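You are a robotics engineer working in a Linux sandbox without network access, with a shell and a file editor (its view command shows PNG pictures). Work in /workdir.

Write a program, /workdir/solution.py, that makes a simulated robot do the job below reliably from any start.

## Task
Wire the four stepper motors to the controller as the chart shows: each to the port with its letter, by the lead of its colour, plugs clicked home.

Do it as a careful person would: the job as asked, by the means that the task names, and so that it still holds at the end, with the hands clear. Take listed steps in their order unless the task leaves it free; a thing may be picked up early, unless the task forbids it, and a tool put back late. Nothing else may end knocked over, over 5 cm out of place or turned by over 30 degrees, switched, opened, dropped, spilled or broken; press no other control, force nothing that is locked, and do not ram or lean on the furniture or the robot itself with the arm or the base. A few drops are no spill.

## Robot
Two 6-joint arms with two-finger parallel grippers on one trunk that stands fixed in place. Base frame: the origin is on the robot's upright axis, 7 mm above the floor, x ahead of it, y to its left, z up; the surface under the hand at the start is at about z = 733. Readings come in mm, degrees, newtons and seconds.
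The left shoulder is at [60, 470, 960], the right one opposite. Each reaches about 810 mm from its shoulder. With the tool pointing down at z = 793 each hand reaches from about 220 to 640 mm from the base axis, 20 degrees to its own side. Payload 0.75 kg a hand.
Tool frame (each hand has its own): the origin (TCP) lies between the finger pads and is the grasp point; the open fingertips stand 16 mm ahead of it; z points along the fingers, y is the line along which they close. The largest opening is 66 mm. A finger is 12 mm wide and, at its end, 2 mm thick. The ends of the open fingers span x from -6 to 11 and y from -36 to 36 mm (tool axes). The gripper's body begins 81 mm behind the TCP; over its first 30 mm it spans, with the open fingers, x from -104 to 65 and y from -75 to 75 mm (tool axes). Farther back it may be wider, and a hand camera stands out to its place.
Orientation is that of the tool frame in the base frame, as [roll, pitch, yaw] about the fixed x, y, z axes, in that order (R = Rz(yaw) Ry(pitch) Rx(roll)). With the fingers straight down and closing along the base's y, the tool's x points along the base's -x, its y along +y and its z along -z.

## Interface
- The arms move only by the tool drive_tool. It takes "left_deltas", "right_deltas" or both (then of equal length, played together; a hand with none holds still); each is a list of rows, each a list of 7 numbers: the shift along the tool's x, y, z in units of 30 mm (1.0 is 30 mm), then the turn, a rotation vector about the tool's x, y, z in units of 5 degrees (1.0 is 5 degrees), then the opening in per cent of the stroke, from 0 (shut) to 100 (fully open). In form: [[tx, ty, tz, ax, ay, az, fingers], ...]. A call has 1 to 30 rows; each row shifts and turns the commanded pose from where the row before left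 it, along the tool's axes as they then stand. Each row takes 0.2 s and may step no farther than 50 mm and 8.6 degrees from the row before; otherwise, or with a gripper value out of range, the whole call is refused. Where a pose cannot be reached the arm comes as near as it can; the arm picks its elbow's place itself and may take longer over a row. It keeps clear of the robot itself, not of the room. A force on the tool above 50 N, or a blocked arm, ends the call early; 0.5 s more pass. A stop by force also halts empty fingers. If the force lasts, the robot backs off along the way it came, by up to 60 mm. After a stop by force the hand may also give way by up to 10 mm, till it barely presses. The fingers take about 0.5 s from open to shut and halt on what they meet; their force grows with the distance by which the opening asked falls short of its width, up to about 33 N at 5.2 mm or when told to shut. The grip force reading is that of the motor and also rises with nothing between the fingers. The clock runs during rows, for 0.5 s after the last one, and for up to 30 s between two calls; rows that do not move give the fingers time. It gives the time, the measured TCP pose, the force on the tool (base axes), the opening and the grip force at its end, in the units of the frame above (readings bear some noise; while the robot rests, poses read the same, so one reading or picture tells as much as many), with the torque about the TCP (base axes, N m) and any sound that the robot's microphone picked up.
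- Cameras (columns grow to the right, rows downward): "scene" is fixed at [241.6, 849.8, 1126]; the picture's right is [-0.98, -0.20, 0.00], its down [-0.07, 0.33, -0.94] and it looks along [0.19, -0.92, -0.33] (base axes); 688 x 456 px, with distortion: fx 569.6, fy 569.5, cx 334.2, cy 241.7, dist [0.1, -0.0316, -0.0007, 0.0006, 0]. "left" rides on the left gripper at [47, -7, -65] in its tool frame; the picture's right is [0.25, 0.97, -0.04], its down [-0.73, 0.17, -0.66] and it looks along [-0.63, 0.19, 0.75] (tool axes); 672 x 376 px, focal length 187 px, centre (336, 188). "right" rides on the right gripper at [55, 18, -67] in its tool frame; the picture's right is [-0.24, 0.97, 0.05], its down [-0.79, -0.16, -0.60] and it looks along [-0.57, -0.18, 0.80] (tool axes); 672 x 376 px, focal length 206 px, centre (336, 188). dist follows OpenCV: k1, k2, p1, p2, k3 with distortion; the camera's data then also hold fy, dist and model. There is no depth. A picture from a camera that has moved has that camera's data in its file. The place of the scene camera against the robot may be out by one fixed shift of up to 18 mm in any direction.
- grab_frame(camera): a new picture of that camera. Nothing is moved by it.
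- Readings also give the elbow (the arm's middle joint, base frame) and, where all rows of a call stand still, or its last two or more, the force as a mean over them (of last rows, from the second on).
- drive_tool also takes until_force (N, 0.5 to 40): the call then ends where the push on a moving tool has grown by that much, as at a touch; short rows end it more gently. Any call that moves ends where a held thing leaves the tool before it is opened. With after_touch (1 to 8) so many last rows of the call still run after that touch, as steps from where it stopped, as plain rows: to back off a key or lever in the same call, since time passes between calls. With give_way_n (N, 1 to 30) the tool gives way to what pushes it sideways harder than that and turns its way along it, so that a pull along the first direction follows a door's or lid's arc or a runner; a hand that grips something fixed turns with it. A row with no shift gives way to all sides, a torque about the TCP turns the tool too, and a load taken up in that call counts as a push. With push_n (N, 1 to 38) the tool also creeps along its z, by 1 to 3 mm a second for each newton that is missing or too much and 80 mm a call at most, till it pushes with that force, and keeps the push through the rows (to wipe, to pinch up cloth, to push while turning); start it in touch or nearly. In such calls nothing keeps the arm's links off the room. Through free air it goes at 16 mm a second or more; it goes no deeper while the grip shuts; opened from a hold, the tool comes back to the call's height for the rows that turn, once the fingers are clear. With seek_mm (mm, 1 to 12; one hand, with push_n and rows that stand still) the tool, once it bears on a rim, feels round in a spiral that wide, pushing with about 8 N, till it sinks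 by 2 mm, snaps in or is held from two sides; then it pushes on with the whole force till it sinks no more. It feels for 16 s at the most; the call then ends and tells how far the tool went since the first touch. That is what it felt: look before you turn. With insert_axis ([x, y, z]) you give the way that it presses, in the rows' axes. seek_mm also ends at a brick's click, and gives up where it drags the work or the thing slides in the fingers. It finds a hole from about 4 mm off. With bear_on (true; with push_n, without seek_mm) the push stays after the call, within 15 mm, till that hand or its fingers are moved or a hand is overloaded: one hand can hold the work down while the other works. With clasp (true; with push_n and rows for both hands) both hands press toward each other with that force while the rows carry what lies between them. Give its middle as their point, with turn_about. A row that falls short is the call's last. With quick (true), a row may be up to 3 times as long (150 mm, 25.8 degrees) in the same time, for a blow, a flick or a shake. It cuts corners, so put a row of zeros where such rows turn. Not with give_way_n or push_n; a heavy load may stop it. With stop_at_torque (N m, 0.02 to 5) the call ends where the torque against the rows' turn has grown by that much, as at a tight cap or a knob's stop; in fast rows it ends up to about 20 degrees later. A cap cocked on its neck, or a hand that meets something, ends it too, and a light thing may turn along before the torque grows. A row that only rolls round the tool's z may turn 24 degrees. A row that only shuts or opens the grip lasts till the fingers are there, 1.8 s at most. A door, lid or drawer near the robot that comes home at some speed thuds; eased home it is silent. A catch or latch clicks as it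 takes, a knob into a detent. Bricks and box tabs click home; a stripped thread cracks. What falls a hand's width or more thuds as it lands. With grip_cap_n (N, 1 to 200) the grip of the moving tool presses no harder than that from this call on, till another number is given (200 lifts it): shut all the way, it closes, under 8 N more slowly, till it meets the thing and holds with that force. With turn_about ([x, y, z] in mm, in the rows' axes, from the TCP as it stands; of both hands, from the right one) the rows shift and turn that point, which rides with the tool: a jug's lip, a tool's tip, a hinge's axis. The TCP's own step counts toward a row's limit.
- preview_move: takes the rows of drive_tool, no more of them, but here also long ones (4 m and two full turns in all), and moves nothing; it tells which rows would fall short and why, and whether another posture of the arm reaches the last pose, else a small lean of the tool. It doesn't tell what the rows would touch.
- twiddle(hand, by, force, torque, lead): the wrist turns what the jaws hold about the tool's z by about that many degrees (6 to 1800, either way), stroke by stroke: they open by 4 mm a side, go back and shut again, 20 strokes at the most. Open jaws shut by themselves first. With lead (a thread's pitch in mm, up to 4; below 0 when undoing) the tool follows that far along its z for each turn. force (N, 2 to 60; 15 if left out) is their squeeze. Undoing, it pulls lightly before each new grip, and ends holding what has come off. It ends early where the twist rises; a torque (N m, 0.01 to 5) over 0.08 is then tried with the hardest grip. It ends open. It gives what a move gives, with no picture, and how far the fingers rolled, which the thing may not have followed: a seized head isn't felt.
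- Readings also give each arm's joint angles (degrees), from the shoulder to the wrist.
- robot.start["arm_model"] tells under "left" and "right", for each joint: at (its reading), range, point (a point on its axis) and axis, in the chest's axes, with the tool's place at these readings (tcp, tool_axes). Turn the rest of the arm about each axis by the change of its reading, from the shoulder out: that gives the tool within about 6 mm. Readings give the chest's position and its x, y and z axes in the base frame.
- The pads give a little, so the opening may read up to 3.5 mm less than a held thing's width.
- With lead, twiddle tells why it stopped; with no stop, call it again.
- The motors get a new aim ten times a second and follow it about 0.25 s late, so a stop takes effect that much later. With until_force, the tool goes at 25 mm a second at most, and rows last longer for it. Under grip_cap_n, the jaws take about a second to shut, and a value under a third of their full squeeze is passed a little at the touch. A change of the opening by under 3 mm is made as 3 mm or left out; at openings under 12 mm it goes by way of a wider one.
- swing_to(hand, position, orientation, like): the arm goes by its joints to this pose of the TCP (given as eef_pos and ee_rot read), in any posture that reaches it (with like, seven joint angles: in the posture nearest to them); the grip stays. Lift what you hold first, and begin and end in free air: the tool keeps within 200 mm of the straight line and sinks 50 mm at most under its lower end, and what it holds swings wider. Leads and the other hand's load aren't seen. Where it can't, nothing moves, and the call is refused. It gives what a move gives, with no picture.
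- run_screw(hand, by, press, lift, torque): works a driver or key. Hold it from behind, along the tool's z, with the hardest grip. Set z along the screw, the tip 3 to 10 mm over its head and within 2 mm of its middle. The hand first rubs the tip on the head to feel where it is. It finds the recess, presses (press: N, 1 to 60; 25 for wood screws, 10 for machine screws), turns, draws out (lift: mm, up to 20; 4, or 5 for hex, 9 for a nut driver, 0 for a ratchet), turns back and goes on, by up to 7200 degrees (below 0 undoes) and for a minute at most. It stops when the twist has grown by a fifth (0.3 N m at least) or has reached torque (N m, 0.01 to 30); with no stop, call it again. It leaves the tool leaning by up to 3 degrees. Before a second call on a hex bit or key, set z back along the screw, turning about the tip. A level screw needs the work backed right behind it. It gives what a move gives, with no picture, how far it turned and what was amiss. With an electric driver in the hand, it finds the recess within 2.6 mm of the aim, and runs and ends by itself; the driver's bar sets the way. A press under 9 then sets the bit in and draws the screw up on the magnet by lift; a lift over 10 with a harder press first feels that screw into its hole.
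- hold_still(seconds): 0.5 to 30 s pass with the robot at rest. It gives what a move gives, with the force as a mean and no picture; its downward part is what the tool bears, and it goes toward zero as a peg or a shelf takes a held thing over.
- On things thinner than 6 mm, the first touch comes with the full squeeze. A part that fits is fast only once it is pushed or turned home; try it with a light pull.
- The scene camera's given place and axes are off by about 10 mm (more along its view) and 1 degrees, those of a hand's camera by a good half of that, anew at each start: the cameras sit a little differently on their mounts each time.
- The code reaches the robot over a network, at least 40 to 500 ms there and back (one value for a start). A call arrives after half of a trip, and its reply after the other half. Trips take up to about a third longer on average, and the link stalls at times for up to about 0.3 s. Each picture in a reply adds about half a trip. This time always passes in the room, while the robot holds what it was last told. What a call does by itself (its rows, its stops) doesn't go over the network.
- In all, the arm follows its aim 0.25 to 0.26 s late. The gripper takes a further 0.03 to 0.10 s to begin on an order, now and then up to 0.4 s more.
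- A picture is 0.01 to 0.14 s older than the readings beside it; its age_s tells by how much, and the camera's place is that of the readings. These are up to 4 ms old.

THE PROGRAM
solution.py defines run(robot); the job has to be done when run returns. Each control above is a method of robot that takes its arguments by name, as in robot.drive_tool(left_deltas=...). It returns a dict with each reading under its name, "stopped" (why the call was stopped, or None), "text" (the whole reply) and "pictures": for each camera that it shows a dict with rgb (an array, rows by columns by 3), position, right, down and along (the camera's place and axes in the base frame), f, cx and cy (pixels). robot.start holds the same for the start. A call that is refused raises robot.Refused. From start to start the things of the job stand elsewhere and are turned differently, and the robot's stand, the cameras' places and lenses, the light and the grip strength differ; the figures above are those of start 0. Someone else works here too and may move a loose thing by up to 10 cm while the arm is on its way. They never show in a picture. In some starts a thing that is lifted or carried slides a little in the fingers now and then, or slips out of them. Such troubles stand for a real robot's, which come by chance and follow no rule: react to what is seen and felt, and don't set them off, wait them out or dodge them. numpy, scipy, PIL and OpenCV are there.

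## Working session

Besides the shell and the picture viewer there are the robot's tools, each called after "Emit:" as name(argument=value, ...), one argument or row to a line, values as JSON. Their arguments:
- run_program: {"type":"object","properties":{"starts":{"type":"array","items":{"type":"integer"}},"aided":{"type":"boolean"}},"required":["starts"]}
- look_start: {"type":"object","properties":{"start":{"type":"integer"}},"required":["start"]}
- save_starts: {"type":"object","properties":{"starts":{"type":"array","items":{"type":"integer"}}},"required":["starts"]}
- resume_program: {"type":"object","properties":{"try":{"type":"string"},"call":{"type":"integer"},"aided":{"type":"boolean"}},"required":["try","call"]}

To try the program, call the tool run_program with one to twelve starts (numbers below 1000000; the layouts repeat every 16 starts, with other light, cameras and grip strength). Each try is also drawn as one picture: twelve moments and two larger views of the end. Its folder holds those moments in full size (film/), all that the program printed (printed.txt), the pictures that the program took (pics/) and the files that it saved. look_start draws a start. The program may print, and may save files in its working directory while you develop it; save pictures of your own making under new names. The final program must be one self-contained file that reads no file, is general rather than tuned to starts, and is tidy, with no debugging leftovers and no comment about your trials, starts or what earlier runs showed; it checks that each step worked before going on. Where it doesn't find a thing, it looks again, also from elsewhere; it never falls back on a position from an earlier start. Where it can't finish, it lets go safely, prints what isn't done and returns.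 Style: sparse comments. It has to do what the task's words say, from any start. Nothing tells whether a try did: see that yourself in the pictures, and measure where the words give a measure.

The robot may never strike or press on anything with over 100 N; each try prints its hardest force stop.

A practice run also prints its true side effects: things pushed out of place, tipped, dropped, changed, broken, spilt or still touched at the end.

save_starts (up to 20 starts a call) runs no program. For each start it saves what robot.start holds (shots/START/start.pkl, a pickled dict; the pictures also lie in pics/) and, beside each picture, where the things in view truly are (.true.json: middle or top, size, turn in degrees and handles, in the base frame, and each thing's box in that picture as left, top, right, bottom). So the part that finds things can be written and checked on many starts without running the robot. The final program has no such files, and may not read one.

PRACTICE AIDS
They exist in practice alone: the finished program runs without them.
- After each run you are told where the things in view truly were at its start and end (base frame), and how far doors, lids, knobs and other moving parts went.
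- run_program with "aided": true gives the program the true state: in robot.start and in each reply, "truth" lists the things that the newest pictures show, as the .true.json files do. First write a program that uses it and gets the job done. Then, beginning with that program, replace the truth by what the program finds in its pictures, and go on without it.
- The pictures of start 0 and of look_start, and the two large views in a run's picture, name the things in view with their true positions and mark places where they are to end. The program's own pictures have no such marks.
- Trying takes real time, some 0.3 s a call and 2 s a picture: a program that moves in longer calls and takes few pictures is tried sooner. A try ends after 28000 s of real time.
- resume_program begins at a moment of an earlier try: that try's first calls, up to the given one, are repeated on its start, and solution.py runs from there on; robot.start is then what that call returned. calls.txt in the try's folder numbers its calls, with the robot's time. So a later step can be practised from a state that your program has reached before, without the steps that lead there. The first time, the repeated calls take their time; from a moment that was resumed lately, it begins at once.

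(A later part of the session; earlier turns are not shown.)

```bash
cd /workdir && ls && wc -l src/*.py && cat src/g_job.py
```

```text
X.pkl
ba0.py
base.py
build.py
dev1.py
dev2.py
dev3.py
dev4.py
dev5.py
dev6.py
dev7.py
dev8.py
edit.py
exp
fits.pkl
fits2.pkl
mont.py
off.py
p.py
pics
runs
shots
solution.py
src
src_013
src_016
src_017
start0
summ.py
t1.py
t10.py
t11.py
t12.py
t13.py
t14.py
t15.py
t16.py
t17.py
t18.py
t19.py
t2.py
t20.py
t21.py
t22.py
t23.py
t24.py
t25.py
t26.py
t27.py
t28.py
t3.py
t4.py
t5.py
t6.py
t7.py
t8.py
t9.py
v
zoom.py
   96 src/a_geom.py
   60 src/b_chain.py
  506 src/c_vision.py
  108 src/d_bench.py
  175 src/e_arm.py
   97 src/f_ground.py
  679 src/g_job.py
   29 src/z_dev.py
 1750 total


# ---------------------------------------------------------------- the job

PINCH, TIPS = np.array([3.35, 0, 13]), [(-3.6, 0, TIP_Z), (8.3, 0, TIP_Z)]
NARROW, OPEN, WIDE = 19.0, 27.0, 44.0
NOSE, STAND_OFF, TRAVEL, LEAD_LENGTH = 9.0, 22.0, 150.0, 530.0
LYING, HELD, SEATED = (4, 4, 2, 2, 3, 10), (4, 0.7, 4, 0.3, 6, 1), (3, 0.7, 0.4, 1, 1, 2)
STUDY = [(-75, 230, 125, -25, 50), (-100, 200, 135, -50, 40), (-70, 170, 150, 0, 20), (-110, 170, 150, 90, 30),
         (-100, 140, 135, 55, 35), (-95, 70, 125, 20, 45), (-90, 130, 110, 0, 50)]


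class End:
    """One end of a lead, and the socket that it belongs in."""

    def __init__(self, colour, row, letter, k):
        self.colour, self.row, self.letter, self.k = colour, row, letter, k
        self.place, self.other, self.clicked = None, None, False
        self.tries, self.misses, self.failures = 0, 0, []

    def __str__(self):
        return f"{self.colour} lead to {self.letter} of the {self.row.name}"

    @property
    def plugged(self):
        return self.k in self.row.taken

    def failed_at(self, point, radius):
        return sum(norm(point - p) < radius for p in self.failures)


def standing(T, height):
    """A tool pose, moved up or down till the fingertips are at this height."""
    return shifted(T, EZ * (height - apply(T, TIPS)[:, 2].min()))


def hold(lean, flip=0, back=15):
    """A plug's pose in the tool frame when pinched by its sides, the fingertips level with its underside."""
    return inv(standing(hand_pose((-back, 0, 0), flip, lean) @ pose(-PINCH), -7))


PLUGGING_HOLDS = [hold(40), hold(34), hold(45), hold(28), hold(45, back=21)]
MOVING_HOLDS = [hold(lean, flip, 13) for lean in (25, 10, 40, -5, -20) for flip in (0, 180)]


def raised(T, plug, up, back=0):
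    return shifted(T, EZ * up - plug[:3, 0] * back)


def apart(A, B):
    return norm(A[:3, 3] - B[:3, 3])


def littered(view, end, patch):
    """Whether another lead shows on a grid of points."""
    return sum(view.at(colour, patch).mean() for colour in COLOURS if colour != end.colour) > 0.02


class Job:
    def __init__(self, robot):
        self.bench = Bench()
        left, right = self.arms = [Arm(robot, hand, self.bench) for hand in HANDS]
        left.partner, right.partner = right, left
        self.arm, self.ends, self.ground, self.view = None, [], None, None
        self.hand = hand_points(OPEN)
        for row in ROWS:
            row.taken.clear()

    def socket(self, end):
        return self.bench.socket(end.row, end.k)

    # ---- getting about

    def park(self):
        if self.arm:
            self.travel(hand_pose((280, self.arm.side * 380, 1000), self.arm.side * 70, 10))
            self.arm = None

    def use(self, arm):
        if arm is not self.arm:
            self.park()
            self.arm = arm

    def travel(self, T):
        """Moves the empty hand to a pose, crossing the bench above everything on it."""
        arm, top = self.arm, self.bench.height + TRAVEL
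        if norm(arm.tool[:2, 3] - T[:2, 3]) < 20 and norm(unstep(inv(arm.tool) @ T)[3:]) < 20:
            return arm.go(T)
        up, over = (shifted(X, EZ * max(top - X[2, 3], 0)) for X in (arm.tool, T))
        if up[2, 3] > arm.tool[2, 3] + 8:
            arm.go(up)
        if arm.route(arm.tool, over) is None:
            arm.go(hand_pose((340, arm.side * 230, 940), arm.side * 90, 10))
        arm.go(over)
        if over[2, 3] > T[2, 3]:
            arm.go(T)

    def view_from(self, T):
        if not self.arm.reaches(T, 2):
            return None
        self.arm.opening = WIDE
        self.travel(T)
        return self.arm.look()

    def nearer_first(self, point):
        return sorted(self.arms, key=lambda arm: norm(point - arm.chain.shoulder))

    # ---- looking the bench over

    def study(self, arm):
        """Views both rows from many postures, to learn where they are and how the arm's readings err."""
        bench, side, views = self.bench, arm.side, []
        self.use(arm)
        arm.opening = STROKE
        for x, y, z, lean in ((400, 110, 880, 60), (350, 60, 880, 65), (440, 170, 880, 55), (330, 150, 930, 55)):
            arm.go(hand_pose((x, side * y, z), 0, lean))
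            views.append(arm.look())
            if all([bench.sight(views[-1], row, rough=True) for row in ROWS]):
                break
        if not bench.seen >= {arm, *ROWS}:
            raise Trouble("the controller and the motors weren't found")
        for n, (x, y, z, yaw, lean) in enumerate(STUDY):
            T = hand_pose((bench.frame[0, 3] + x, side * y, bench.height + z), side * yaw, lean)
            if arm.reaches(T) and arm.route(arm.tool, T):
                arm.go(T)
                views.append(arm.look())
                for row in ROWS:
                    bench.sight(views[-1], row, rough=n < 2)
        bench.sight_fingers(views)
        note(arm.error, bench.x[-10:], bench.height, arm.lag.T)  #dbg
        return views

    def read_row(self, row):
        for x, y, z in ((-110, 0, 110), (-140, 30, 110), (-80, -30, 100), (-170, 0, 130)):
            T = self.bench.row_pose(row) @ hand_pose((x, y, z), 0, 60)
            if self.arm.reaches(T):
                self.arm.go(T)
                view = self.arm.look()
                self.bench.sight(view, row)
                tag = pose(np.array([row.tag_x, 0, row.tag_z]) * self.bench.size)
                letters = read_letters([letter_scores(view, self.bench.socket(row, k) @ tag, 14.5) for k in range(4)])
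                if letters:
                    return letters
        raise Trouble(f"the letters on the {row.name} can't be read")

    def read_wall(self):
        for x, y, z, lean in ((-190, -50, 190, 102), (-230, -60, 170, 105), (-150, -70, 210, 100), (-210, -110, 220, 95)):
            view = self.view_from(self.bench.frame @ hand_pose((x, y, z), 0, lean))
            chart = view and read_chart(view, self.bench.frame @ pose(EX * 130))
            if chart:
                return chart
        raise Trouble("the chart can't be read")

    def scan(self, arm, shift=0):
        self.use(arm)
        spots = ((320, 90, 0), (450, 260, 0), (300, 290, 0), (340, 390, 70))[:3 + (arm.side > 0)]
        views = [self.view_from(hand_pose((x + shift, arm.side * y, self.bench.height + 185), arm.side * yaw, 15))
                 for x, y, yaw in spots]
        return [view for view in views if view]

    def survey(self):
        left, right = self.arms
        for self.arm in self.arms:
            self.park()
        views = self.study(right)
        letters = [None, self.read_row(ROWS[1])]
        chart = self.read_wall()
        scans = self.scan(right)
        views += self.study(left)
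        letters[0] = self.read_row(ROWS[0])
        scans += self.scan(left)
        self.ground = Ground(self.bench, views + scans)
        LOG["ground"] = self.ground.heights  #dbg
        for colour, pair in chart.items():
            a, b = (End(colour, row, letter, order.index(letter)) for row, letter, order in zip(ROWS, pair, letters))
            a.other, b.other = b, a
            self.ends += [a, b]
        self.allot(scans)

    # ---- finding the plugs

    def loose_plugs(self, view, end, centre, reach):
        """Plugs of this lead that lie near a point, leaving out the ones in sockets."""
        eye = view.cam[:3, 3]
        plugs = find_plugs(view, end.colour, centre - reach, centre + reach)
        for seated in (end, end.other):
            if seated.plugged:
                ray = apply(self.socket(seated), -13 * EX) - eye
                plugs = [(s, P) for s, P in plugs if norm(np.cross(apply(P, -13 * EX) - eye, ray)) > 20 * norm(ray)]
        return [(score - norm(P[:2, 3] - eye[:2]) / 1500, P) for score, P in plugs]

    def likely_places(self, views, ends):
        """Where the loose plugs of a lead lie: at plug-like spots that have cord about them, else at the cord's end."""
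        end, found = ends[0], []
        cord = self.ground.cord(end.colour, views)
        for score, P in (plug for view in views for plug in self.loose_plugs(view, end, view.cam[:3, 3], 300)):
            rings = np.isin(range(3, 8), norm(self.ground.grid[cord] - P[:3, 3]) // 20).sum()
            found.append((score + 0.06 * rings - 0.5 * sum(e.failed_at(P[:3, 3], 25) for e in ends), P))
        places = [self.socket(end.other)] * end.other.plugged
        for score, P in sorted(found, key=lambda plug: -plug[0]):
            if score > 0.8 and all(35 < apart(P, Q) < LEAD_LENGTH + 40 for Q in places):
                places.append(P)
        if len(places) < 2:
            places.append(self.ground.cord_end(cord, (places or [self.socket(end.other)])[0][:3, 3]))
            note("CORD END")  #dbg
        return (places + [None])[end.other.plugged:2]

    def allot(self, views):
        """Gives each open end one of its lead's plugs, the left one to the socket on the left."""
        def way(pairs):
            return sum(apart(P, self.socket(end)) ** 2 for end, P in pairs if P is not None)

        for first in self.ends[::2]:
            if ends := [end for end in (first, first.other) if not end.plugged]:
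                orders = itertools.permutations(self.likely_places(views, ends))
                for end, P in min((list(zip(ends, order)) for order in orders), key=way):
                    end.place = P
                    note("at", str(end), None if P is None else (P[:3, 3], round(heading(P))))  #dbg

    def spot(self, view, end):
        """Finds an end's plug near where it was last seen."""
        plugs = [P for _, P in self.loose_plugs(view, end, end.place[:3, 3], 135)]
        if end.other.place is not None and not end.other.plugged:
            plugs = [P for P in plugs if norm(P[:3, 3] - end.other.place[:3, 3]) > norm(P[:3, 3] - end.place[:3, 3]) / 2]
        for P in sorted(plugs, key=lambda P: norm(P[:3, 3] - end.place[:3, 3])) + [end.place]:
            P = fit_plug(view, end.colour, [P, P @ pose(EZ * 2, turn(EX * 90))], LYING)
            if P is not None:
                end.place = level(np.r_[P[:2, 3], self.bench.height + 7], heading(P))
                return True
        return False

    def peek(self, end):
        """Looks down on where an end's plug should be, and on the plugs about it. True if it is there."""
        p = np.r_[end.place[:2, 3], self.bench.height + TRAVEL]
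        self.use(self.nearer_first(p)[0])
        poses = [level(p, self.arm.side * yaw) @ hand_pose((-back, 0, 0), 0, lean)
                 for back, lean in ((70, 25), (0, 5), (130, 45)) for yaw in (20, 75, -15, 120)]
        for T in [T for T in poses if self.arm.reaches(T)][end.misses % 2:][:2]:
            self.view = self.view_from(T)
            if self.spot(self.view, end):
                for other in self.ends:
                    if other is not end and not other.plugged and other.place is not None:
                        if norm(other.place[:2, 3] - p[:2]) < 170:
                            self.spot(self.view, other)
                return True
        return False

    # ---- planning

    def path(self, arm, H, start, goal):
        """Tool poses that carry a plug, held as H, from start to goal without touching anything."""
        A, B = start @ inv(H), goal @ inv(H)
        if not (arm.reaches(A) and arm.reaches(B) and self.ground.clear([A, B], self.hand)):
            return None
        if abs((arm.joints_for(A) - arm.joints_for(B))[[3, 5]].sum()) > 215:
            return None
        laden = np.r_[self.hand, apply(H, corners((-30, -9, -9), (NOSE, 9, 7)))]
        for up, back in ((45, 15), (45, 60), (80, 25), (80, 70), (80, -10), (135, 45)):
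            stops = [A, raised(A, start, up, back), raised(B, goal, max(up + start[2, 3] - goal[2, 3], 20), 10), B]
            legs = [arm.route(a, b) for a, b in zip(stops, stops[1:])]
            if all(legs) and arm.reaches(shifted(stops[1], EZ * (TRAVEL - up))):
                lift, cross, sink = (map(arm.true_tool, leg) for leg in legs)
                if self.ground.clear([*lift, *sink], self.hand) and self.ground.clear(cross, laden):
                    return stops
        return None

    def plan_plugging(self, end, start):
        """An arm, a hold and a path that take a plug from start into its socket."""
        socket = self.socket(end)
        for margin, arm, H in itertools.product((9, 3), self.nearer_first(start[:3, 3]), PLUGGING_HOLDS):
            if arm.reaches(socket @ inv(H), margin):
                stops = self.path(arm, H, start, socket @ pose(-EX * (NOSE + STAND_OFF)))
                if stops:
                    return arm, H, stops
        return None

    def resting_places(self, end):
        """Free places on the mat from which a plug can be taken to its socket, even if its cord turns it a little."""
        start, socket, anchor = end.place, self.socket(end), self.socket(end.other)

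        def effort(P):
            patch = apply(P, level_grid(np.arange(-45.0, 14, 2), np.arange(-20.0, 21, 2), -4))
            return (apart(P, start) + apart(P, socket) / 2 + abs(wrap(heading(P) - heading(start)))
                    + 150 * littered(self.view, end, patch))

        places = [self.bench.frame @ level((x, y, 7), yaw) for x, y, yaw in
                  itertools.product(range(-225, -80, 35), range(-270, 230, 45), range(-120, 121, 30))]
        places = [P for P in places if apart(P, start) > 25 and apart(P, anchor) < 440
                  and all(apart(P, Q) > 65 for Q in self.ground.plugs)]
        for play in (20, 0):
            for P in sorted(places, key=effort):
                if all(self.plan_plugging(end, P @ level((0, 0, 0), yaw)) for yaw in {play, -play}):
                    yield P

    def plan_moving(self, end):
        """An arm, a hold and a path that lay a plug down at a better place."""
        holds = [(arm, H) for H in MOVING_HOLDS for arm in self.nearer_first(end.place[:3, 3])
                 if arm.reaches(end.place @ inv(H)) and self.ground.clear([end.place @ inv(H)], self.hand)]
        for goal in itertools.islice(self.resting_places(end), 12 * bool(holds)):
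            for arm, H in holds:
                stops = self.path(arm, H, end.place, goal)
                if stops:
                    return arm, H, stops
        return None

    # ---- picking up and laying down

    def lower(self, T, clearance=0):
        """Lowers the open fingers at T till their tips rest lightly on the mat, or just clear it."""
< truncated lines 379-461 >
...or roll in (60, -60) if self.grips(13) else ():
            rolled = end.place @ pose(R=turn(EX * roll)) @ inv(H)
            rolled = shifted(rolled, EZ * (self.bench.height + 6 - apply(rolled, self.hand)[:, 2].min()))
            if arm.route(arm.tool, rolled) and self.ground.clear([rolled], self.hand):
                arm.go(rolled)
                break
        else:
            arm.glide(shifted(T, EZ * 12), pace=10)
            arm.glide(shifted(T, EZ * 2), free=False)
        self.let_go()

    def free_hand(self, end):
        """Gently gets rid of whatever the hand holds."""
        arm, frame = self.arm, self.bench.frame
        if arm is None or arm.tool[2, 3] > self.bench.height + 60 and arm.opening:
            return
        x, _, z = apply(inv(frame) @ arm.tool, PINCH)
        if arm.opening == 0 and arm.width > 1.5 and z > 16 and not end.plugged:
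            arm.go(shifted(arm.tool, frame[:3, 0] * min(-110 - x, 0)))
            arm.glide(shifted(arm.tool, EZ * (11 - z)), free=False)
            end.place = level(apply(arm.tool, PINCH), heading(arm.tool))
        self.let_go()

    def cord_holds(self, end):
        """Middles and headings of straight bits of an end's cord, those near the plug and lying alone first."""
        plug, holds = apply(end.place, -13 * EX), []
        grid = level_grid(*(np.arange(c - 300, c + 300, 1.5) for c in plug[:2]), self.bench.height + 2)
        cord, span = grid[self.view.at(end.colour, grid) > 0.3], np.arange(-12.0, 13)
        for distance in range(36, 290, 9):
            piece = cord[abs(norm(cord - plug) - distance) < 9]
            if len(piece) > 12:
                centre = piece.mean(0)
                _, spread, axes = np.linalg.svd((piece - centre) / np.sqrt(len(piece)), full_matrices=False)
                if spread[1] < 2.2 and spread[0] < 9:
                    near = sum(littered(self.view, end, centre + level_grid(span, span, z)) for z in (0, 15))
                    risk = distance + 90 * near + 200 * end.failed_at(centre, 15)
                    holds.append((risk, centre, np.degrees(np.arctan2(axes[0, 1], axes[0, 0]))))
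        return [hold[1:] for hold in sorted(holds, key=lambda hold: hold[0])]

    def plan_dragging(self, end):
        """An arm, a tool pose at an end's cord, and a pull that draws the plug on to the open mat."""
        bench, hand, anchor = self.bench, hand_points(NARROW), self.socket(end.other)[:3, 3]

        def drawback(pull, centre):
            P, ahead = shifted(end.place, 0.85 * pull), end.place[:3, 3] - centre
            p = apply(inv(bench.frame), P[:3, 3])[:2]
            taut = end.other.plugged * max(norm(centre + pull - anchor) + norm(ahead) + 60 - LEAD_LENGTH, 0)
            return (norm(pull) + 70 * pull @ ahead / norm(pull) / norm(ahead) + 10 * taut
                    + 3 * norm(p - np.clip(p, -230, (-100, 230)))
                    + 3 * sum(max(70 - apart(P, Q), 0) for Q in self.ground.plugs)
                    + 150 * (not self.ground.clear([P @ inv(hold(30))], self.hand)))

        pulls = [turn(EZ * yaw)[:, 0] * length for length in (60, 90, 120) for yaw in range(0, 360, 30)]
        for centre, yaw in self.cord_holds(end):
            for skew, arm, flip, lean in itertools.product((0, 30, -30), self.nearer_first(centre), (0, 180), (0, 20, 35)):
                A = standing(hand_pose(centre, yaw + flip + skew, lean) @ pose(-PINCH), bench.height)
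                low = shifted(A, EZ * 18)
                if self.ground.clear([A], hand) and arm.reaches(A) and arm.route(shifted(A, EZ * TRAVEL), low):
                    for pull in sorted(pulls, key=lambda pull: drawback(pull, centre))[:4]:
                        route = arm.route(low, shifted(low, pull))
                        if route and self.ground.clear(map(arm.true_tool, route), hand):
                            note("drag", norm(centre - end.place[:3, 3]), centre, centre + pull, arm.hand, skew, lean)  #dbg
                            return arm, A, pull
        raise Trouble("its plug is out of the hand's reach")

    def drag(self, end):
        """Draws a plug out of a tight spot by its cord."""
        arm, T, pull = self.plan_dragging(end)
        end.failures.append(apply(T, PINCH))
        self.use(arm)
        arm.opening = NARROW
        self.travel(shifted(T, EZ * 30))
        self.lower(T)
        arm.grip(0)
        note("cord width", arm.width)  #dbg
        if not 0.8 < arm.width < 4.5:
            raise Trouble("the fingers didn't get its cord alone")
        arm.go(shifted(T, EZ * 18))
        arm.glide(shifted(T, EZ * 18 + pull), pace=10)
        arm.glide(shifted(T, EZ * 6 + pull))
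        end.place = shifted(end.place, 0.85 * pull)
        end.failures.pop()
        self.let_go()

    # ---- plugging in

    def see_socket(self, view, end):
        fit, socket = self.bench.find(view, end.row), self.socket(end)
        return pose(apply(view.cam @ fit.T, end.row.port(end.k, fit.size)), socket[:3, :3]) if fit else socket

    def push(self, end, socket, tip, force, rock=0.0):
        """Pushes the held plug at a socket, rocking it by some degrees. Gives the tip's place in the socket."""
        arm, pivot = self.arm, pose(apply(self.arm.tool, tip), socket[:3, :3])
        moves = [(0.7, 0, 0, 0, rock * pitch, rock * yaw) for pitch, yaw in ((1, 0), (0, 1), (-1, 0), (0, -1), (0, 0)) if rock]
        poses = [pivot @ step(move) @ inv(pivot) @ arm.tool for move in (*moves, (1.7, 0, 0, 0, 0, 0))]
        text = arm.press(tip, socket[:3, 0] * force, poses)
        end.clicked |= "snap" in text or "click" in text
        note("  push", force, rock, apply(inv(socket) @ arm.tool, tip), arm.force, arm.chain.joints(arm.aim) - arm.q)  #dbg
        return apply(inv(socket) @ arm.tool, tip)

    def push_home(self, end, socket, tip):
        """Pushes a plug whose nose is in the socket harder and harder, till it clicks."""
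        arm, force = self.arm, 14
        start = apply(inv(socket) @ arm.tool, tip)
        for n in range(11):
            last = end.clicked
            now = self.push(end, socket, tip, force, 0 if last else 1.5 + n / 8)
            if last or now[0] > NOSE + 4 or norm((now - start)[1:]) > 4:
                break
            force += np.clip((44 - norm(arm.force)) / 2, -2, 3) * (force < 32)
        arm.relax()

    def feel_for_mouth(self, end, socket, nose):
        """Brings the plug's tip up to the socket, each time where the mouth is likeliest, till it sinks in."""
        arm, tip, aim = self.arm, nose[:3, 3], (0, 0.4)
        face = level_grid(*[np.arange(-6, 6.1, 0.25)] * 2, 0)[..., :2]
        untried = np.ones(face.shape[:2])
        for n in range(5):
            track = []
            for x in (-7, -5, -3, -1.4, 0, 1.3):
                arm.glide(socket @ pose((x, *aim)) @ inv(nose), free=x < -2)
                track.append(apply(inv(socket) @ arm.tool, tip))
                note("  creep", x, track[-1])  #dbg
            light, _, firm = (self.push(end, socket, tip, force, rock) for force, rock in ((4, 0), (8, 1), (12, 0)))
            note("PROBE", n, np.array(aim), light, firm)  #dbg
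            if firm[0] > min(max(light[0] + 1.2, 1.8), 4.5):
                return True
            for p in (*track, light, firm):
                untried[(norm(face - p[1:]) < 1.2) & (p[0] > light[0] - 0.7)] = 0.1
            # A tip that is lower than it looked is also farther ahead, and meets the face early.
            likely = np.exp(-0.5 * norm((face - (0, 1.6 * (0.4 - light[0]))) / (1.0, 1.6)) ** 2)
            aim = face.reshape(-1, 2)[cv2.blur(untried * likely, (9, 9)).argmax()]
            arm.relax()
            arm.press(tip, -socket[:3, 0], [shifted(arm.tool, -socket[:3, 0] * x) for x in (2, 5)])
            arm.glide(socket @ pose((-11, *aim)) @ inv(nose), free=False)
        return False

    def insert(self, end, H):
        """Lines the held plug up with its socket and pushes it in. Gives False if it stays out."""
        arm, nose, socket = self.arm, pose(EX * NOSE * self.bench.size), self.socket(end)

        def at(x):
            return socket @ pose(EX * x) @ inv(H @ nose)

        end.clicked = False
        for _ in range(3):
            if not self.ground.clear([at(-5)], self.hand) or not arm.reaches(at(NOSE), 1):
                break
            arm.go(at(-STAND_OFF))
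            arm.glide(at(-11), pace=3)
            view = arm.look()
            socket, before, H = self.see_socket(view, end), H, self.see_held(view, end, H)
            if norm(unstep(inv(before) @ H)) < 5 and self.feel_for_mouth(end, socket, H @ nose):
                self.push_home(end, socket, (H @ nose)[:3, 3])
                depth = (inv(socket) @ arm.tool @ H @ nose)[0, 3]
                note("INSERT", end.clicked, depth, arm.q)  #dbg
                if end.clicked or abs(depth - NOSE) < 3.5:
                    return True
                arm.press(PINCH, -socket[:3, 0] * 3, [at(0), at(-5)])
                arm.glide(at(-STAND_OFF), free=False)
        return False

    def inspect(self, end):
        """Checks a plug in its socket, and presses it again if it hasn't clicked or stands out."""
        socket = self.socket(end)
        arm, H = next((arm, H) for arm in sorted(self.arms, key=lambda arm: arm is not self.arm)
                      for H in PLUGGING_HOLDS if arm.reaches(socket @ inv(H), 3))
        self.use(arm)
        for last in (False, False, True):
            arm.opening = WIDE
            self.travel(raised(socket @ inv(H), socket, 30, 15))
            view = arm.look()
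            socket = self.see_socket(view, end)
            P = fit_plug(view, end.colour, [socket, socket @ pose(-EX * 5)], SEATED, seated=True)
            if P is None:
                end.row.taken.discard(end.k)
                end.place, end.clicked = None, False
                raise Trouble("its plug isn't in the socket")
            gap = -(inv(socket) @ P)[0, 3]
            note("GAP", str(end), gap, end.clicked)  #dbg
            if gap < 1.8 and end.clicked or last:
                end.clicked &= gap < 1.8
                return
            arm.opening, T = OPEN, socket @ pose(-EX * gap) @ inv(H)
            for up in (20, 10, 2):
                arm.glide(shifted(T, EZ * up))
            arm.grip(0)
            if self.grips(17):
                heard, end.clicked = end.clicked, False
                self.push_home(end, socket, apply(inv(arm.tool) @ socket, EX * (NOSE - gap)))
                end.clicked |= heard
            self.let_go()

    # ---- the whole

    def work_on(self, end):
        """Takes the next step with an end: plugs it in, or brings its plug to where that can be done."""
        if end.plugged:
            return self.inspect(end)
        if end.place is not None and end.misses % 5 == 4:
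            end.failures.append(end.place[:3, 3])
            end.place = None
        seen = end.place is not None and self.peek(end)
        if not seen:
            arms = sorted(self.arms, key=lambda arm: arm is not self.arm)
            self.allot([view for arm in arms for view in self.scan(arm, (-40, 0, 50)[end.tries % 3])])
            if end.place is None:
                raise Trouble("its plug wasn't found")
            seen = self.peek(end)
        self.ground.plugs = [e.place for e in self.ends if e is not end and e.place is not None]
        seen &= end.misses % 5 < 2
        plugging = seen and self.plan_plugging(end, end.place)
        plan = plugging or seen and self.plan_moving(end)
        note("WORK", str(end), end.place[:3, 3], heading(end.place), "PLUG" if plugging else "MOVE" if plan else "DRAG", plan and plan[0].hand, plan and round(np.degrees(np.arccos(-plan[1][2, 2]))))  #dbg
        if not plan:
            return self.drag(end)
        arm, planned, stops = plan
        self.use(arm)
        H = self.pick(end, planned, stops[1], plugging)
        arm.go(stops[2])
        if not plugging:
            return self.set_down(end, planned, stops[3])
        if not self.grips(13) and self.insert(end, H):
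            end.row.taken.add(end.k)
            end.place = self.socket(end)
            self.let_go()
            return self.inspect(end)
        end.place = self.socket(end)
        for P in self.resting_places(end):
            if arm.route(arm.tool, P @ inv(planned)) and self.ground.clear([P @ inv(planned)], self.hand):
                arm.go(stops[2])
                return self.set_down(end, planned, P @ inv(planned))
        raise Trouble("its plug wouldn't go in")

    def attempt(self, action, end):
        try:
            action(end)
            end.misses = 0
        except Trouble as trouble:
            print(f"{end}: {trouble}")
            note("TROUBLE", trouble)  #dbg
            end.misses += 1
            for _ in range(3):
                with contextlib.suppress(Trouble):
                    return self.free_hand(end)

    def urgency(self, end):
        """Lead by lead from the back of the bench, the more exposed plug first; crowded and awkward ones wait."""
        if end.place is None:
            return -(end.tries // 4), -1
        others = [e.place for e in self.ends if e is not end and e.place is not None]
        free = not touches(apply(end.place @ inv(hold(10)), self.hand), others)
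        places = [apply(inv(self.bench.frame), e.place[:3, 3]) for e in (end, end.other) if e.place is not None]
        exposure = max(-self.ground.value(self.ground.inland, end.place[:3, 3]), places[0][1] - 320)
        return -(end.tries // 4), free, end.tries % 4 > 0, end.other.plugged, round(np.mean(places, 0)[0]), exposure

    def inspect_all(self):
        """Gives True if all the plugs that were put in are still home."""
        for arm in self.arms:
            arm.popped = False
        plugged = sorted((end for end in self.ends if end.plugged), key=lambda end: self.socket(end)[1, 3])
        for end in plugged:
            self.attempt(self.inspect, end)
        return all(end.clicked for end in plugged)

    def wire(self):
        for _ in range(4):
            while open_ends := [end for end in self.ends if not (end.plugged and end.clicked) and end.tries < 24]:
                end = max(open_ends, key=self.urgency)
                end.tries += 1 + 3 * end.plugged
                self.attempt(self.work_on, end)
                if any(arm.popped for arm in self.arms):
                    self.inspect_all()
            if self.inspect_all():
                return


def run(robot):
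    job = Job(robot)
    try:
        job.survey()
        job.wire()
    except (Trouble, robot.Refused) as trouble:
        print("Giving up:", trouble)
    with contextlib.suppress(Trouble, robot.Refused):
        job.park()
    missing = [str(end) for end in job.ends if not (end.plugged and end.clicked)] if job.ends else ["all leads"]
    print("Not done: " + ", ".join(missing) if missing else "All eight plugs are home.")
```

```bash
cd /workdir && cat src/a_geom.py src/b_chain.py src/e_arm.py
```

```text
"""Wires four stepper motors to their controller as the wall chart shows."""
import contextlib
import itertools

import cv2
import numpy as np
from scipy.spatial.transform import Rotation

HANDS = ("left", "right")
SIDE = {"left": 1, "right": -1}
EX, EY, EZ = np.eye(3)


# ---------------------------------------------------------------- geometry

def turn(vector):
    """Rotation matrix of a rotation vector in degrees."""
    return cv2.Rodrigues(np.radians(np.asarray(vector, float)))[0]


def turn_of(R):
    return Rotation.from_matrix(R).as_rotvec(degrees=True)


def pose(p=(0, 0, 0), R=None):
    T = np.eye(4)
    T[:3, 3] = p
    if R is not None:
        T[:3, :3] = R
    return T


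def inv(T):
    return pose(-T[:3, :3].T @ T[:3, 3], T[:3, :3].T)


def apply(T, points):
    return np.asarray(points, float) @ T[:3, :3].T + T[:3, 3]


def step(x):
    return pose(x[:3], turn(x[3:6]))


def unstep(T):
    return np.r_[T[:3, 3], turn_of(T[:3, :3])]


def shifted(T, offset):
    return pose(T[:3, 3] + offset, T[:3, :3])


def level(p, yaw):
    return pose(p, turn(EZ * yaw))


def heading(T):
    return float(np.degrees(np.arctan2(T[1, 0], T[0, 0])))


def wrap(angle):
    return (angle + 180) % 360 - 180


def hand_pose(p, yaw, lean):
    """Tool pose with the camera side toward yaw and the fingers leaning that way from straight down."""
    return pose(p, turn(EZ * yaw) @ turn(-EY * lean) @ np.diag([1.0, -1, -1]))


def between(A, B, t):
    return pose(A[:3, 3] + t * (B[:3, 3] - A[:3, 3]), A[:3, :3] @ turn(t * turn_of(A[:3, :3].T @ B[:3, :3])))


def norm(v):
    return np.linalg.norm(v, axis=-1)


def jacobian(fun, x, h=1e-4):
    r = fun(x)
    return r, np.stack([(fun(x + d) - r) / h for d in np.eye(len(x)) * h], 1)


def hidden(eye, points, boxes):
    """Which points are behind one of the boxes (low corner, high corner) as seen from eye."""
    ray = eye - points
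    ray = np.where(np.abs(ray) < 1e-9, 1e-9, ray)
    out = np.zeros(len(points), bool)
    for low, high in boxes:
        a, b = (np.add(low, 0.05) - points) / ray, (np.subtract(high, 0.05) - points) / ray
        out |= np.maximum(np.minimum(a, b).max(1), 0) < np.minimum(np.maximum(a, b).min(1), 1)
    return out


def corners(low, high):
    return np.array(list(itertools.product(*zip(low, high))), float)


# ---------------------------------------------------------------- kinematics

JOINTS = [0, 1, 3, 4, 5, 6]


class Chain:
    """Waist, shoulder, elbow and a spherical wrist, with the lengths of the robot's arm model."""

    def __init__(self, model, chest):
        at = np.array(model["at"])[JOINTS]
        points = np.array(model["point"])[JOINTS] + chest
        self.range = np.array(model["range"])[JOINTS]
        self.sense = np.sign(model["axis"][0][2])
        self.shoulder = points[1]
        upper = points[2] - points[1]
        self.upper, self.fore = norm(upper), norm(points[4] - points[2])
        self.hand = norm(np.add(model["tcp"], chest) - points[4])
        self.crank = np.degrees(np.arctan2(upper @ turn(EZ * self.sense * at[0])[:, 0], upper[2])) - at[1]

    def frames(self, q):
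        """Tool pose, and a point on and the direction of each joint's axis."""
        s = self.sense
        waist = turn(EZ * s * q[0])
        elbow = self.shoulder + waist @ turn(EY * (q[1] + self.crank))[:, 2] * self.upper
        fore = waist @ turn(EY * (q[1] + q[2])) @ turn(EZ * s * q[3])
        wrist = elbow + fore[:, 2] * self.fore
        R = fore @ turn(EY * q[4]) @ turn(EZ * s * q[5])
        points = np.array([self.shoulder, self.shoulder, elbow, wrist, wrist, wrist])
        axes = np.array([s * EZ, waist[:, 1], waist[:, 1], s * fore[:, 2], fore[:, 1], s * R[:, 2]])
        return pose(wrist + R[:, 2] * self.hand, R), points, axes

    def tool(self, q):
        return self.frames(q)[0]

    def joints(self, T):
        """Joint angles for a tool pose, elbow up; where the arm is too short, it points that way."""
        w, a, b = T[:3, 3] - T[:3, 2] * self.hand - self.shoulder, self.upper, self.fore
        d = np.clip(norm(w), abs(a - b) + 1, 0.9992 * (a + b))
        waist = np.degrees(np.arctan2(w[1], w[0]))
        slope = np.degrees(np.arccos(w[2] / norm(w)))
        upper = slope - np.degrees(np.arccos((a * a + d * d - b * b) / (2 * a * d))) - self.crank
        fore = slope + np.degrees(np.arccos((b * b + d * d - a * a) / (2 * b * d)))
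        R = (turn(EZ * waist) @ turn(EY * fore)).T @ T[:3, :3]
        roll, bend, spin = np.degrees([np.arctan2(R[1, 2], R[0, 2]), np.arccos(np.clip(R[2, 2], -1, 1)),
                                       np.arctan2(R[2, 1], -R[2, 0])])
        return np.array([self.sense * waist, upper, fore - upper, self.sense * roll, bend, self.sense * spin])

    def lever(self, q, point):
        """Matrix from force (N) and moment (N m) at a point to the joints' torques."""
        _, points, axes = self.frames(q)
        return np.c_[np.cross(axes, point - points) / 1000, axes]

    def weight(self, q):
        """Rough torque of the arm's own weight on each joint."""
        T, points, axes = self.frames(q)
        masses = [(0.8, 0.3 * points[1] + 0.7 * points[2], 2), (0.8, 0.45 * points[2] + 0.55 * points[3], 3),
                  (0.85, apply(T, [-12, 0, -95]), 6)]
        return sum(9.81e-3 * kg * np.cross(centre - points, axes)[:, 2] * (np.arange(6) < n) for kg, centre, n in masses)



# ---------------------------------------------------------------- moving an arm

STROKE = 66.0
STIFFNESS = np.array([55, 230, 210, 80, 150, 10.0])
FRICTION = np.array([0.25, 0.65, 0.58, 0.28, 0.28, 0.3])
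WAIST_TORQUE = 5.3
HULL = np.array([(x, side * y, z) for side in (1, -1) for x, y, z in (
    (-100, 15, -112), (-32, 53, -74), (32, 53, -74), (-42, 71, -137), (42, 71, -137), (5, 36, 0))])
DECK_EDGE, DECK_TOP, COLUMN_RADIUS = 174.0, 870.0, 115.0


class Trouble(Exception):
    """A step didn't go as it should."""


class Arm:
    """Moves one arm to true poses, allowing for its reading errors and the friction in its joints.

    A joint comes to rest behind its command by a sag plus its friction, taken the way it last went.
    Both, in degrees, are tracked by a Kalman filter.
    """

    def __init__(self, robot, hand, bench):
        self.robot, self.hand, self.side, self.bench = robot, hand, SIDE[hand], bench
        self.chain = Chain(robot.start["arm_model"][hand], np.round(robot.start["chest position"]))
        self.mat_tint, self.opening, self.partner, self.popped = np.array([-0.28, -0.1]), STROKE, None, False
        self.lag = np.c_[np.zeros(6), FRICTION]
        self.restart(robot.start)

    def restart(self, reply):
        self.read(reply)
        self.aim, self.command, self.way = self.chain.tool(self.q), self.q, np.zeros(6)
        self.doubt = np.tile(np.diag([0.4, 0.1]) ** 2, (6, 1, 1))

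    def read(self, reply):
        position, angles, joints, self.width, force = (
            reply[f"{self.hand}_{key}"] for key in ("eef_pos", "ee_rot", "joint angles", "width", "contact_force"))
        q = self.chain.joints(pose(position, Rotation.from_euler("xyz", angles, degrees=True).as_matrix()))
        joints = np.array(joints)[JOINTS]
        self.q, self.force = q if abs(q - joints).max() < 2 else joints, np.array(force)

    @property
    def error(self):
        return self.bench.x[self.bench.of_arm[self.hand]]

    def true_tool(self, q, error=None):
        error = self.error if error is None else error
        return self.chain.tool(q + error[:6] + error[6:12] * self.chain.weight(q))

    @property
    def tool(self):
        return self.true_tool(self.q)

    def joints_for(self, T):
        """The joint readings at which the tool is truly at T."""
        q = self.chain.joints(T) - self.error[:6]
        return q - self.error[6:12] * self.chain.weight(q)

    def room(self, q):
        """How far a posture keeps off the joints' limits, the straight elbow and wrist, and the robot's body."""
        room = np.minimum(q - self.chain.range[:, 0], self.chain.range[:, 1] - q) * [1, 3, 1, 1, 1, 1]
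        p = apply(self.chain.tool(q), HULL)
        deck = np.maximum(p[:, 0] - DECK_EDGE, p[:, 2] - DECK_TOP)
        column = norm((p - self.chain.shoulder)[:, :2]) - COLUMN_RADIUS + 0.6 * np.maximum(p[:, 2] - DECK_TOP - 20, 0)
        return min(*room, q[4] - 6, (q[2] + self.error[2] - self.chain.crank) / 4, deck.min(), column.min())

    def reaches(self, T, margin=4):
        return self.room(self.joints_for(T)) > margin

    def lines(self, A, B):
        """Postures along a straight line: turning the shortest way, or the way the wrist's joints go."""
        qa, qb, move = self.chain.joints(A), self.chain.joints(B), unstep(inv(A) @ B)
        n = int(max(norm(move[:3]) / 24, norm(move[3:]) / 7, abs(qb - qa).max() / 9) + 1)
        parts = np.arange(n + 1) / n
        direct = [between(A, B, t) for t in parts]
        by_joints = (pose(T[:3, 3], self.chain.tool(qa + t * (qb - qa))[:3, :3]) for t, T in zip(parts, direct))
        for poses in (direct, by_joints):
            postures = [self.joints_for(T) for T in poses]
            if abs(np.diff(postures, axis=0)).max() < 40:
                yield postures[1:]

    def route(self, A, B):
        """Postures along a straight line; None if one is out of reach."""
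        return next((line for line in self.lines(A, B) if min(map(self.room, line)) > 1.5), None)

    def drive(self, commands):
        """Commands these postures one after the other. Gives the reply's text."""
        rows, text = [], ""
        for command in commands:
            aim = self.chain.tool(np.clip(command, *(self.chain.range + [0.5, -0.5]).T))
            move = unstep(inv(self.aim) @ aim)
            n, start = int(max(norm(move[:3]) / 40, norm(move[3:]) / 8) + 1), self.aim
            for k in range(n):
                before, self.aim = self.aim, between(start, aim, (k + 1) / n)
                rows.append([*(unstep(inv(before) @ self.aim) / [30, 30, 30, 5, 5, 5]).round(7).tolist(),
                             100 * self.opening / STROKE])
        for k in range(0, len(rows), 30):
            reply = self.robot.drive_tool(**{self.hand + "_deltas": rows[k:k + 30]})
            self.read(reply)
            text += reply["text"]
            self.popped |= "pop" in text
            trace(self, reply, {})  #dbg
            if reply["stopped"] or "out of reach" in text:
                self.restart(reply)
                self.partner.restart(reply)
                raise Trouble(f"the {self.hand} arm was stopped ({reply['stopped'] or 'out of reach'})")
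        return text

    def lead(self, postures):
        """Commands that bring the joints through these postures; none turns back for a trifle."""
        rest, commands = self.q, []
        for q in postures:
            moving = abs(q - rest) > np.where(np.sign(q - rest) == self.way, 0.02, 0.1)
            self.way, rest = np.where(moving, np.sign(q - rest), self.way), np.where(moving, q, rest)
            self.command = np.where(moving, q + self.lag[:, 0] + self.way * self.lag[:, 1], self.command)
            commands.append(self.command)
        return commands

    def follow(self, postures, free=True):
        """Goes through these postures and, in free air, learns from where the joints come to rest."""
        start, before = self.q, self.command
        self.drive(self.lead(postures))
        distance = abs(postures[-1] - start).max()
        self.doubt += np.diag([0.025 + 0.004 * min(distance, 50), 0.01 + 0.001 * min(distance, 50)]) ** 2
        noise = min(0.1 + 0.05 * distance / len(postures), 0.3)
        for j in np.flatnonzero((self.command != before) & free):
            h, P = np.array([1, self.way[j]]), self.doubt[j]
            gain = P @ h / (h @ P @ h + noise ** 2)
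            self.lag[j] += gain * np.clip(self.command[j] - self.q[j] - h @ self.lag[j], -1, 1)
            self.doubt[j] = P - np.outer(gain, h @ P)
        self.lag = np.clip(self.lag, [-3, 0.05], [3, 1.5])

    def go(self, T):
        """A free move, in a straight line as far as the arm allows."""
        postures = self.route(self.tool, T) or next(self.lines(self.tool, T), None)
        self.follow(postures or np.linspace(self.q, self.joints_for(T), 40)[1:])

    def glide(self, T, pace=5.0, free=True):
        """A short, slow move."""
        start = self.tool
        n = int(norm(T[:3, 3] - start[:3, 3]) / pace + 1)
        self.follow([self.joints_for(between(start, T, (k + 1) / n)) for k in range(n)], free)

    def press(self, point, force, poses):
        """Goes through these poses with the soft joints so bent that the tool's point exerts a force.

        What would bend the waist too far is made up by pushing along the arm.
        """
        lever = self.chain.lever(self.q, apply(self.tool, point))[:, :3]
        aside = np.cross(EZ, force)
        excess = lever[0] @ force - np.clip(lever[0] @ force, -WAIST_TORQUE, WAIST_TORQUE)
        if excess:
            force = force - aside * excess / (lever[0] @ aside)
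        commands = [self.chain.joints(self.aim)]
        for command in self.lead([self.joints_for(T) for T in poses]):
            command = command + np.degrees(lever @ force / STIFFNESS)
            commands += list(np.linspace(commands[-1], command, int(abs(command - commands[-1])[0] / 0.6) + 2)[1:])
        return self.drive(commands[1:])

    def relax(self):
        """Takes the load off the joints where the arm stands."""
        self.command, self.way = self.q + self.lag[:, 0], np.zeros(6)
        self.drive(np.linspace(self.chain.joints(self.aim), self.command, 7)[1:])

    def grip(self, opening):
        self.opening = opening
        self.drive([self.command] * 3)

    def look(self):
        reply = self.robot.grab_frame(camera=self.hand)
        view = View(reply["pictures"][self.hand], self)
        keep(view, reply)  #dbg
        return view
```

```bash
cd /workdir && sed -n 285,400p src/g_job.py
```

```text
        places = [self.bench.frame @ level((x, y, 7), yaw) for x, y, yaw in
                  itertools.product(range(-225, -80, 35), range(-270, 230, 45), range(-120, 121, 30))]
        places = [P for P in places if apart(P, start) > 25 and apart(P, anchor) < 440
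                  and all(apart(P, Q) > 65 for Q in self.ground.plugs)]
        for play in (20, 0):
            for P in sorted(places, key=effort):
                if all(self.plan_plugging(end, P @ level((0, 0, 0), yaw)) for yaw in {play, -play}):
                    yield P

    def plan_moving(self, end):
        """An arm, a hold and a path that lay a plug down at a better place."""
        holds = [(arm, H) for H in MOVING_HOLDS for arm in self.nearer_first(end.place[:3, 3])
                 if arm.reaches(end.place @ inv(H)) and self.ground.clear([end.place @ inv(H)], self.hand)]
        for goal in itertools.islice(self.resting_places(end), 12 * bool(holds)):
            for arm, H in holds:
                stops = self.path(arm, H, end.place, goal)
                if stops:
                    return arm, H, stops
        return None

    # ---- picking up and laying down

    def lower(self, T, clearance=0):
        """Lowers the open fingers at T till their tips rest lightly on the mat, or just clear it."""
        arm, T = self.arm, standing(T, self.bench.height)
        for up in (19, 17, 16):
            arm.glide(shifted(T, EZ * up))
            if norm(arm.tool[:2, 3] - T[:2, 3]) < 1.5:
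                break
        for up in (10, clearance or 5):
            arm.glide(shifted(T, EZ * up), free=False)
        for down in () if clearance else (1, 3, 5):
            arm.glide(shifted(T, -EZ * down), free=False)
            note("  down", down, arm.tool[:3, 3] - T[:3, 3], arm.force)  #dbg
            if arm.tool[2, 3] - T[2, 3] + down > 2:
                break

    def pinch(self, P, T, clearance):
        """Shuts the fingers on a plug that lies at P. Gives its pose in the tool frame."""
        self.lower(T, clearance)
        H = inv(T) @ P
        H = H @ step(unstep(inv(self.arm.tool @ H) @ P) * [1, 0, 1, 0, 1, 0])
        self.arm.grip(0)
        note("width", self.arm.width / self.bench.size, "clearance", clearance)  #dbg
        if not (self.grips(13) or self.grips(17)) or clearance and self.arm.width > 17.6 * self.bench.size:
            raise Trouble("the fingers didn't get its plug alone")
        return H

    def pick(self, end, planned, over, plugging):
        """Pinches an end's plug and lifts it. Gives its pose in the tool frame."""
        arm, expected = self.arm, end.place
        arm.opening = WIDE
        self.travel(over)
        clearance = 0
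        for first in (True, False):
            view = arm.look()
            if not (self.spot(view, end) or first):
                raise Trouble("its plug has gone")
            if apart(expected, end.place) > 12 or abs(heading(inv(expected) @ end.place)) > 20:
                raise Trouble("its plug has moved")
            flanks = apply(end.place, level_grid(np.arange(-25.0, -5), np.arange(-15.0, 16), -5))
            clearance = 5.5 if littered(view, end, flanks) else clearance
            if first:
                arm.opening = OPEN
                arm.glide(shifted(end.place @ inv(planned), EZ * 25), pace=8)
        H = self.pinch(end.place, end.place @ inv(planned), clearance)
        if plugging and self.grips(17):
            H = self.see_held(arm.look(), end, H)
            P = arm.tool @ H
            T = standing(P @ inv(planned), self.bench.height)
            if abs(unstep(inv(planned) @ H)[4]) > 8 and arm.reaches(T, 2) and self.ground.clear([T], self.hand):
                note("REGRASP")  #dbg
                arm.grip(OPEN)
                H = self.pinch(P, T, clearance)
                H = self.see_held(arm.look(), end, H)
        arm.go(over @ planned @ inv(H) if arm.reaches(over @ planned @ inv(H)) else over)
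        return H

    def grips(self, width):
        return abs(self.arm.width - width * self.bench.size) < 1.6

    def see_held(self, view, end, H):
        """The held plug's pose in the tool frame; small changes in height and pitch are hard to see and count less."""
        if not self.grips(17):
            raise Trouble("its plug isn't between the fingers")
        P, nose = self.arm.tool @ H, pose(EX * NOSE)
        guesses = [P @ step([x - 15, 0, 0, 0, pitch, 0]) @ pose(EX * 15)
                   for x, pitch in ((0, 0), (0, 14), (0, -14), (0, 28), (0, -28), (-6, 0), (6, 0))]
        seen = fit_plug(view, end.colour, guesses, HELD)
        if seen is None:
            raise Trouble("its plug has slipped in the fingers")
        change = unstep(inv(P @ nose) @ seen @ nose)
        note("held", change)  #dbg
        if abs(change[4]) < 5:
            change[[0, 2, 4]] *= (0.5, 0.5, 0.2) if abs(change[2]) < 2.5 else (1, 1, 0.2)
        return H @ nose @ step(change) @ inv(nose)

    def let_go(self):
        arm = self.arm
        arm.grip(max(OPEN, min(arm.width + 8, WIDE)))
        arm.glide(shifted(arm.tool, EZ * 25 - arm.tool[:3, 2] * 20), pace=10)

    def set_down(self, end, H, T):
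        """Lays the held plug on the mat; one that is held edgewise is rolled so that it tips flat."""
        arm, end.place = self.arm, T @ H
        arm.go(shifted(T, EZ * 45))
        for roll in (60, -60) if self.grips(13) else ():
            rolled = end.place @ pose(R=turn(EX * roll)) @ inv(H)
            rolled = shifted(rolled, EZ * (self.bench.height + 6 - apply(rolled, self.hand)[:, 2].min()))
            if arm.route(arm.tool, rolled) and self.ground.clear([rolled], self.hand):
                arm.go(rolled)
                break
        else:
            arm.glide(shifted(T, EZ * 12), pace=10)
            arm.glide(shifted(T, EZ * 2), free=False)
```

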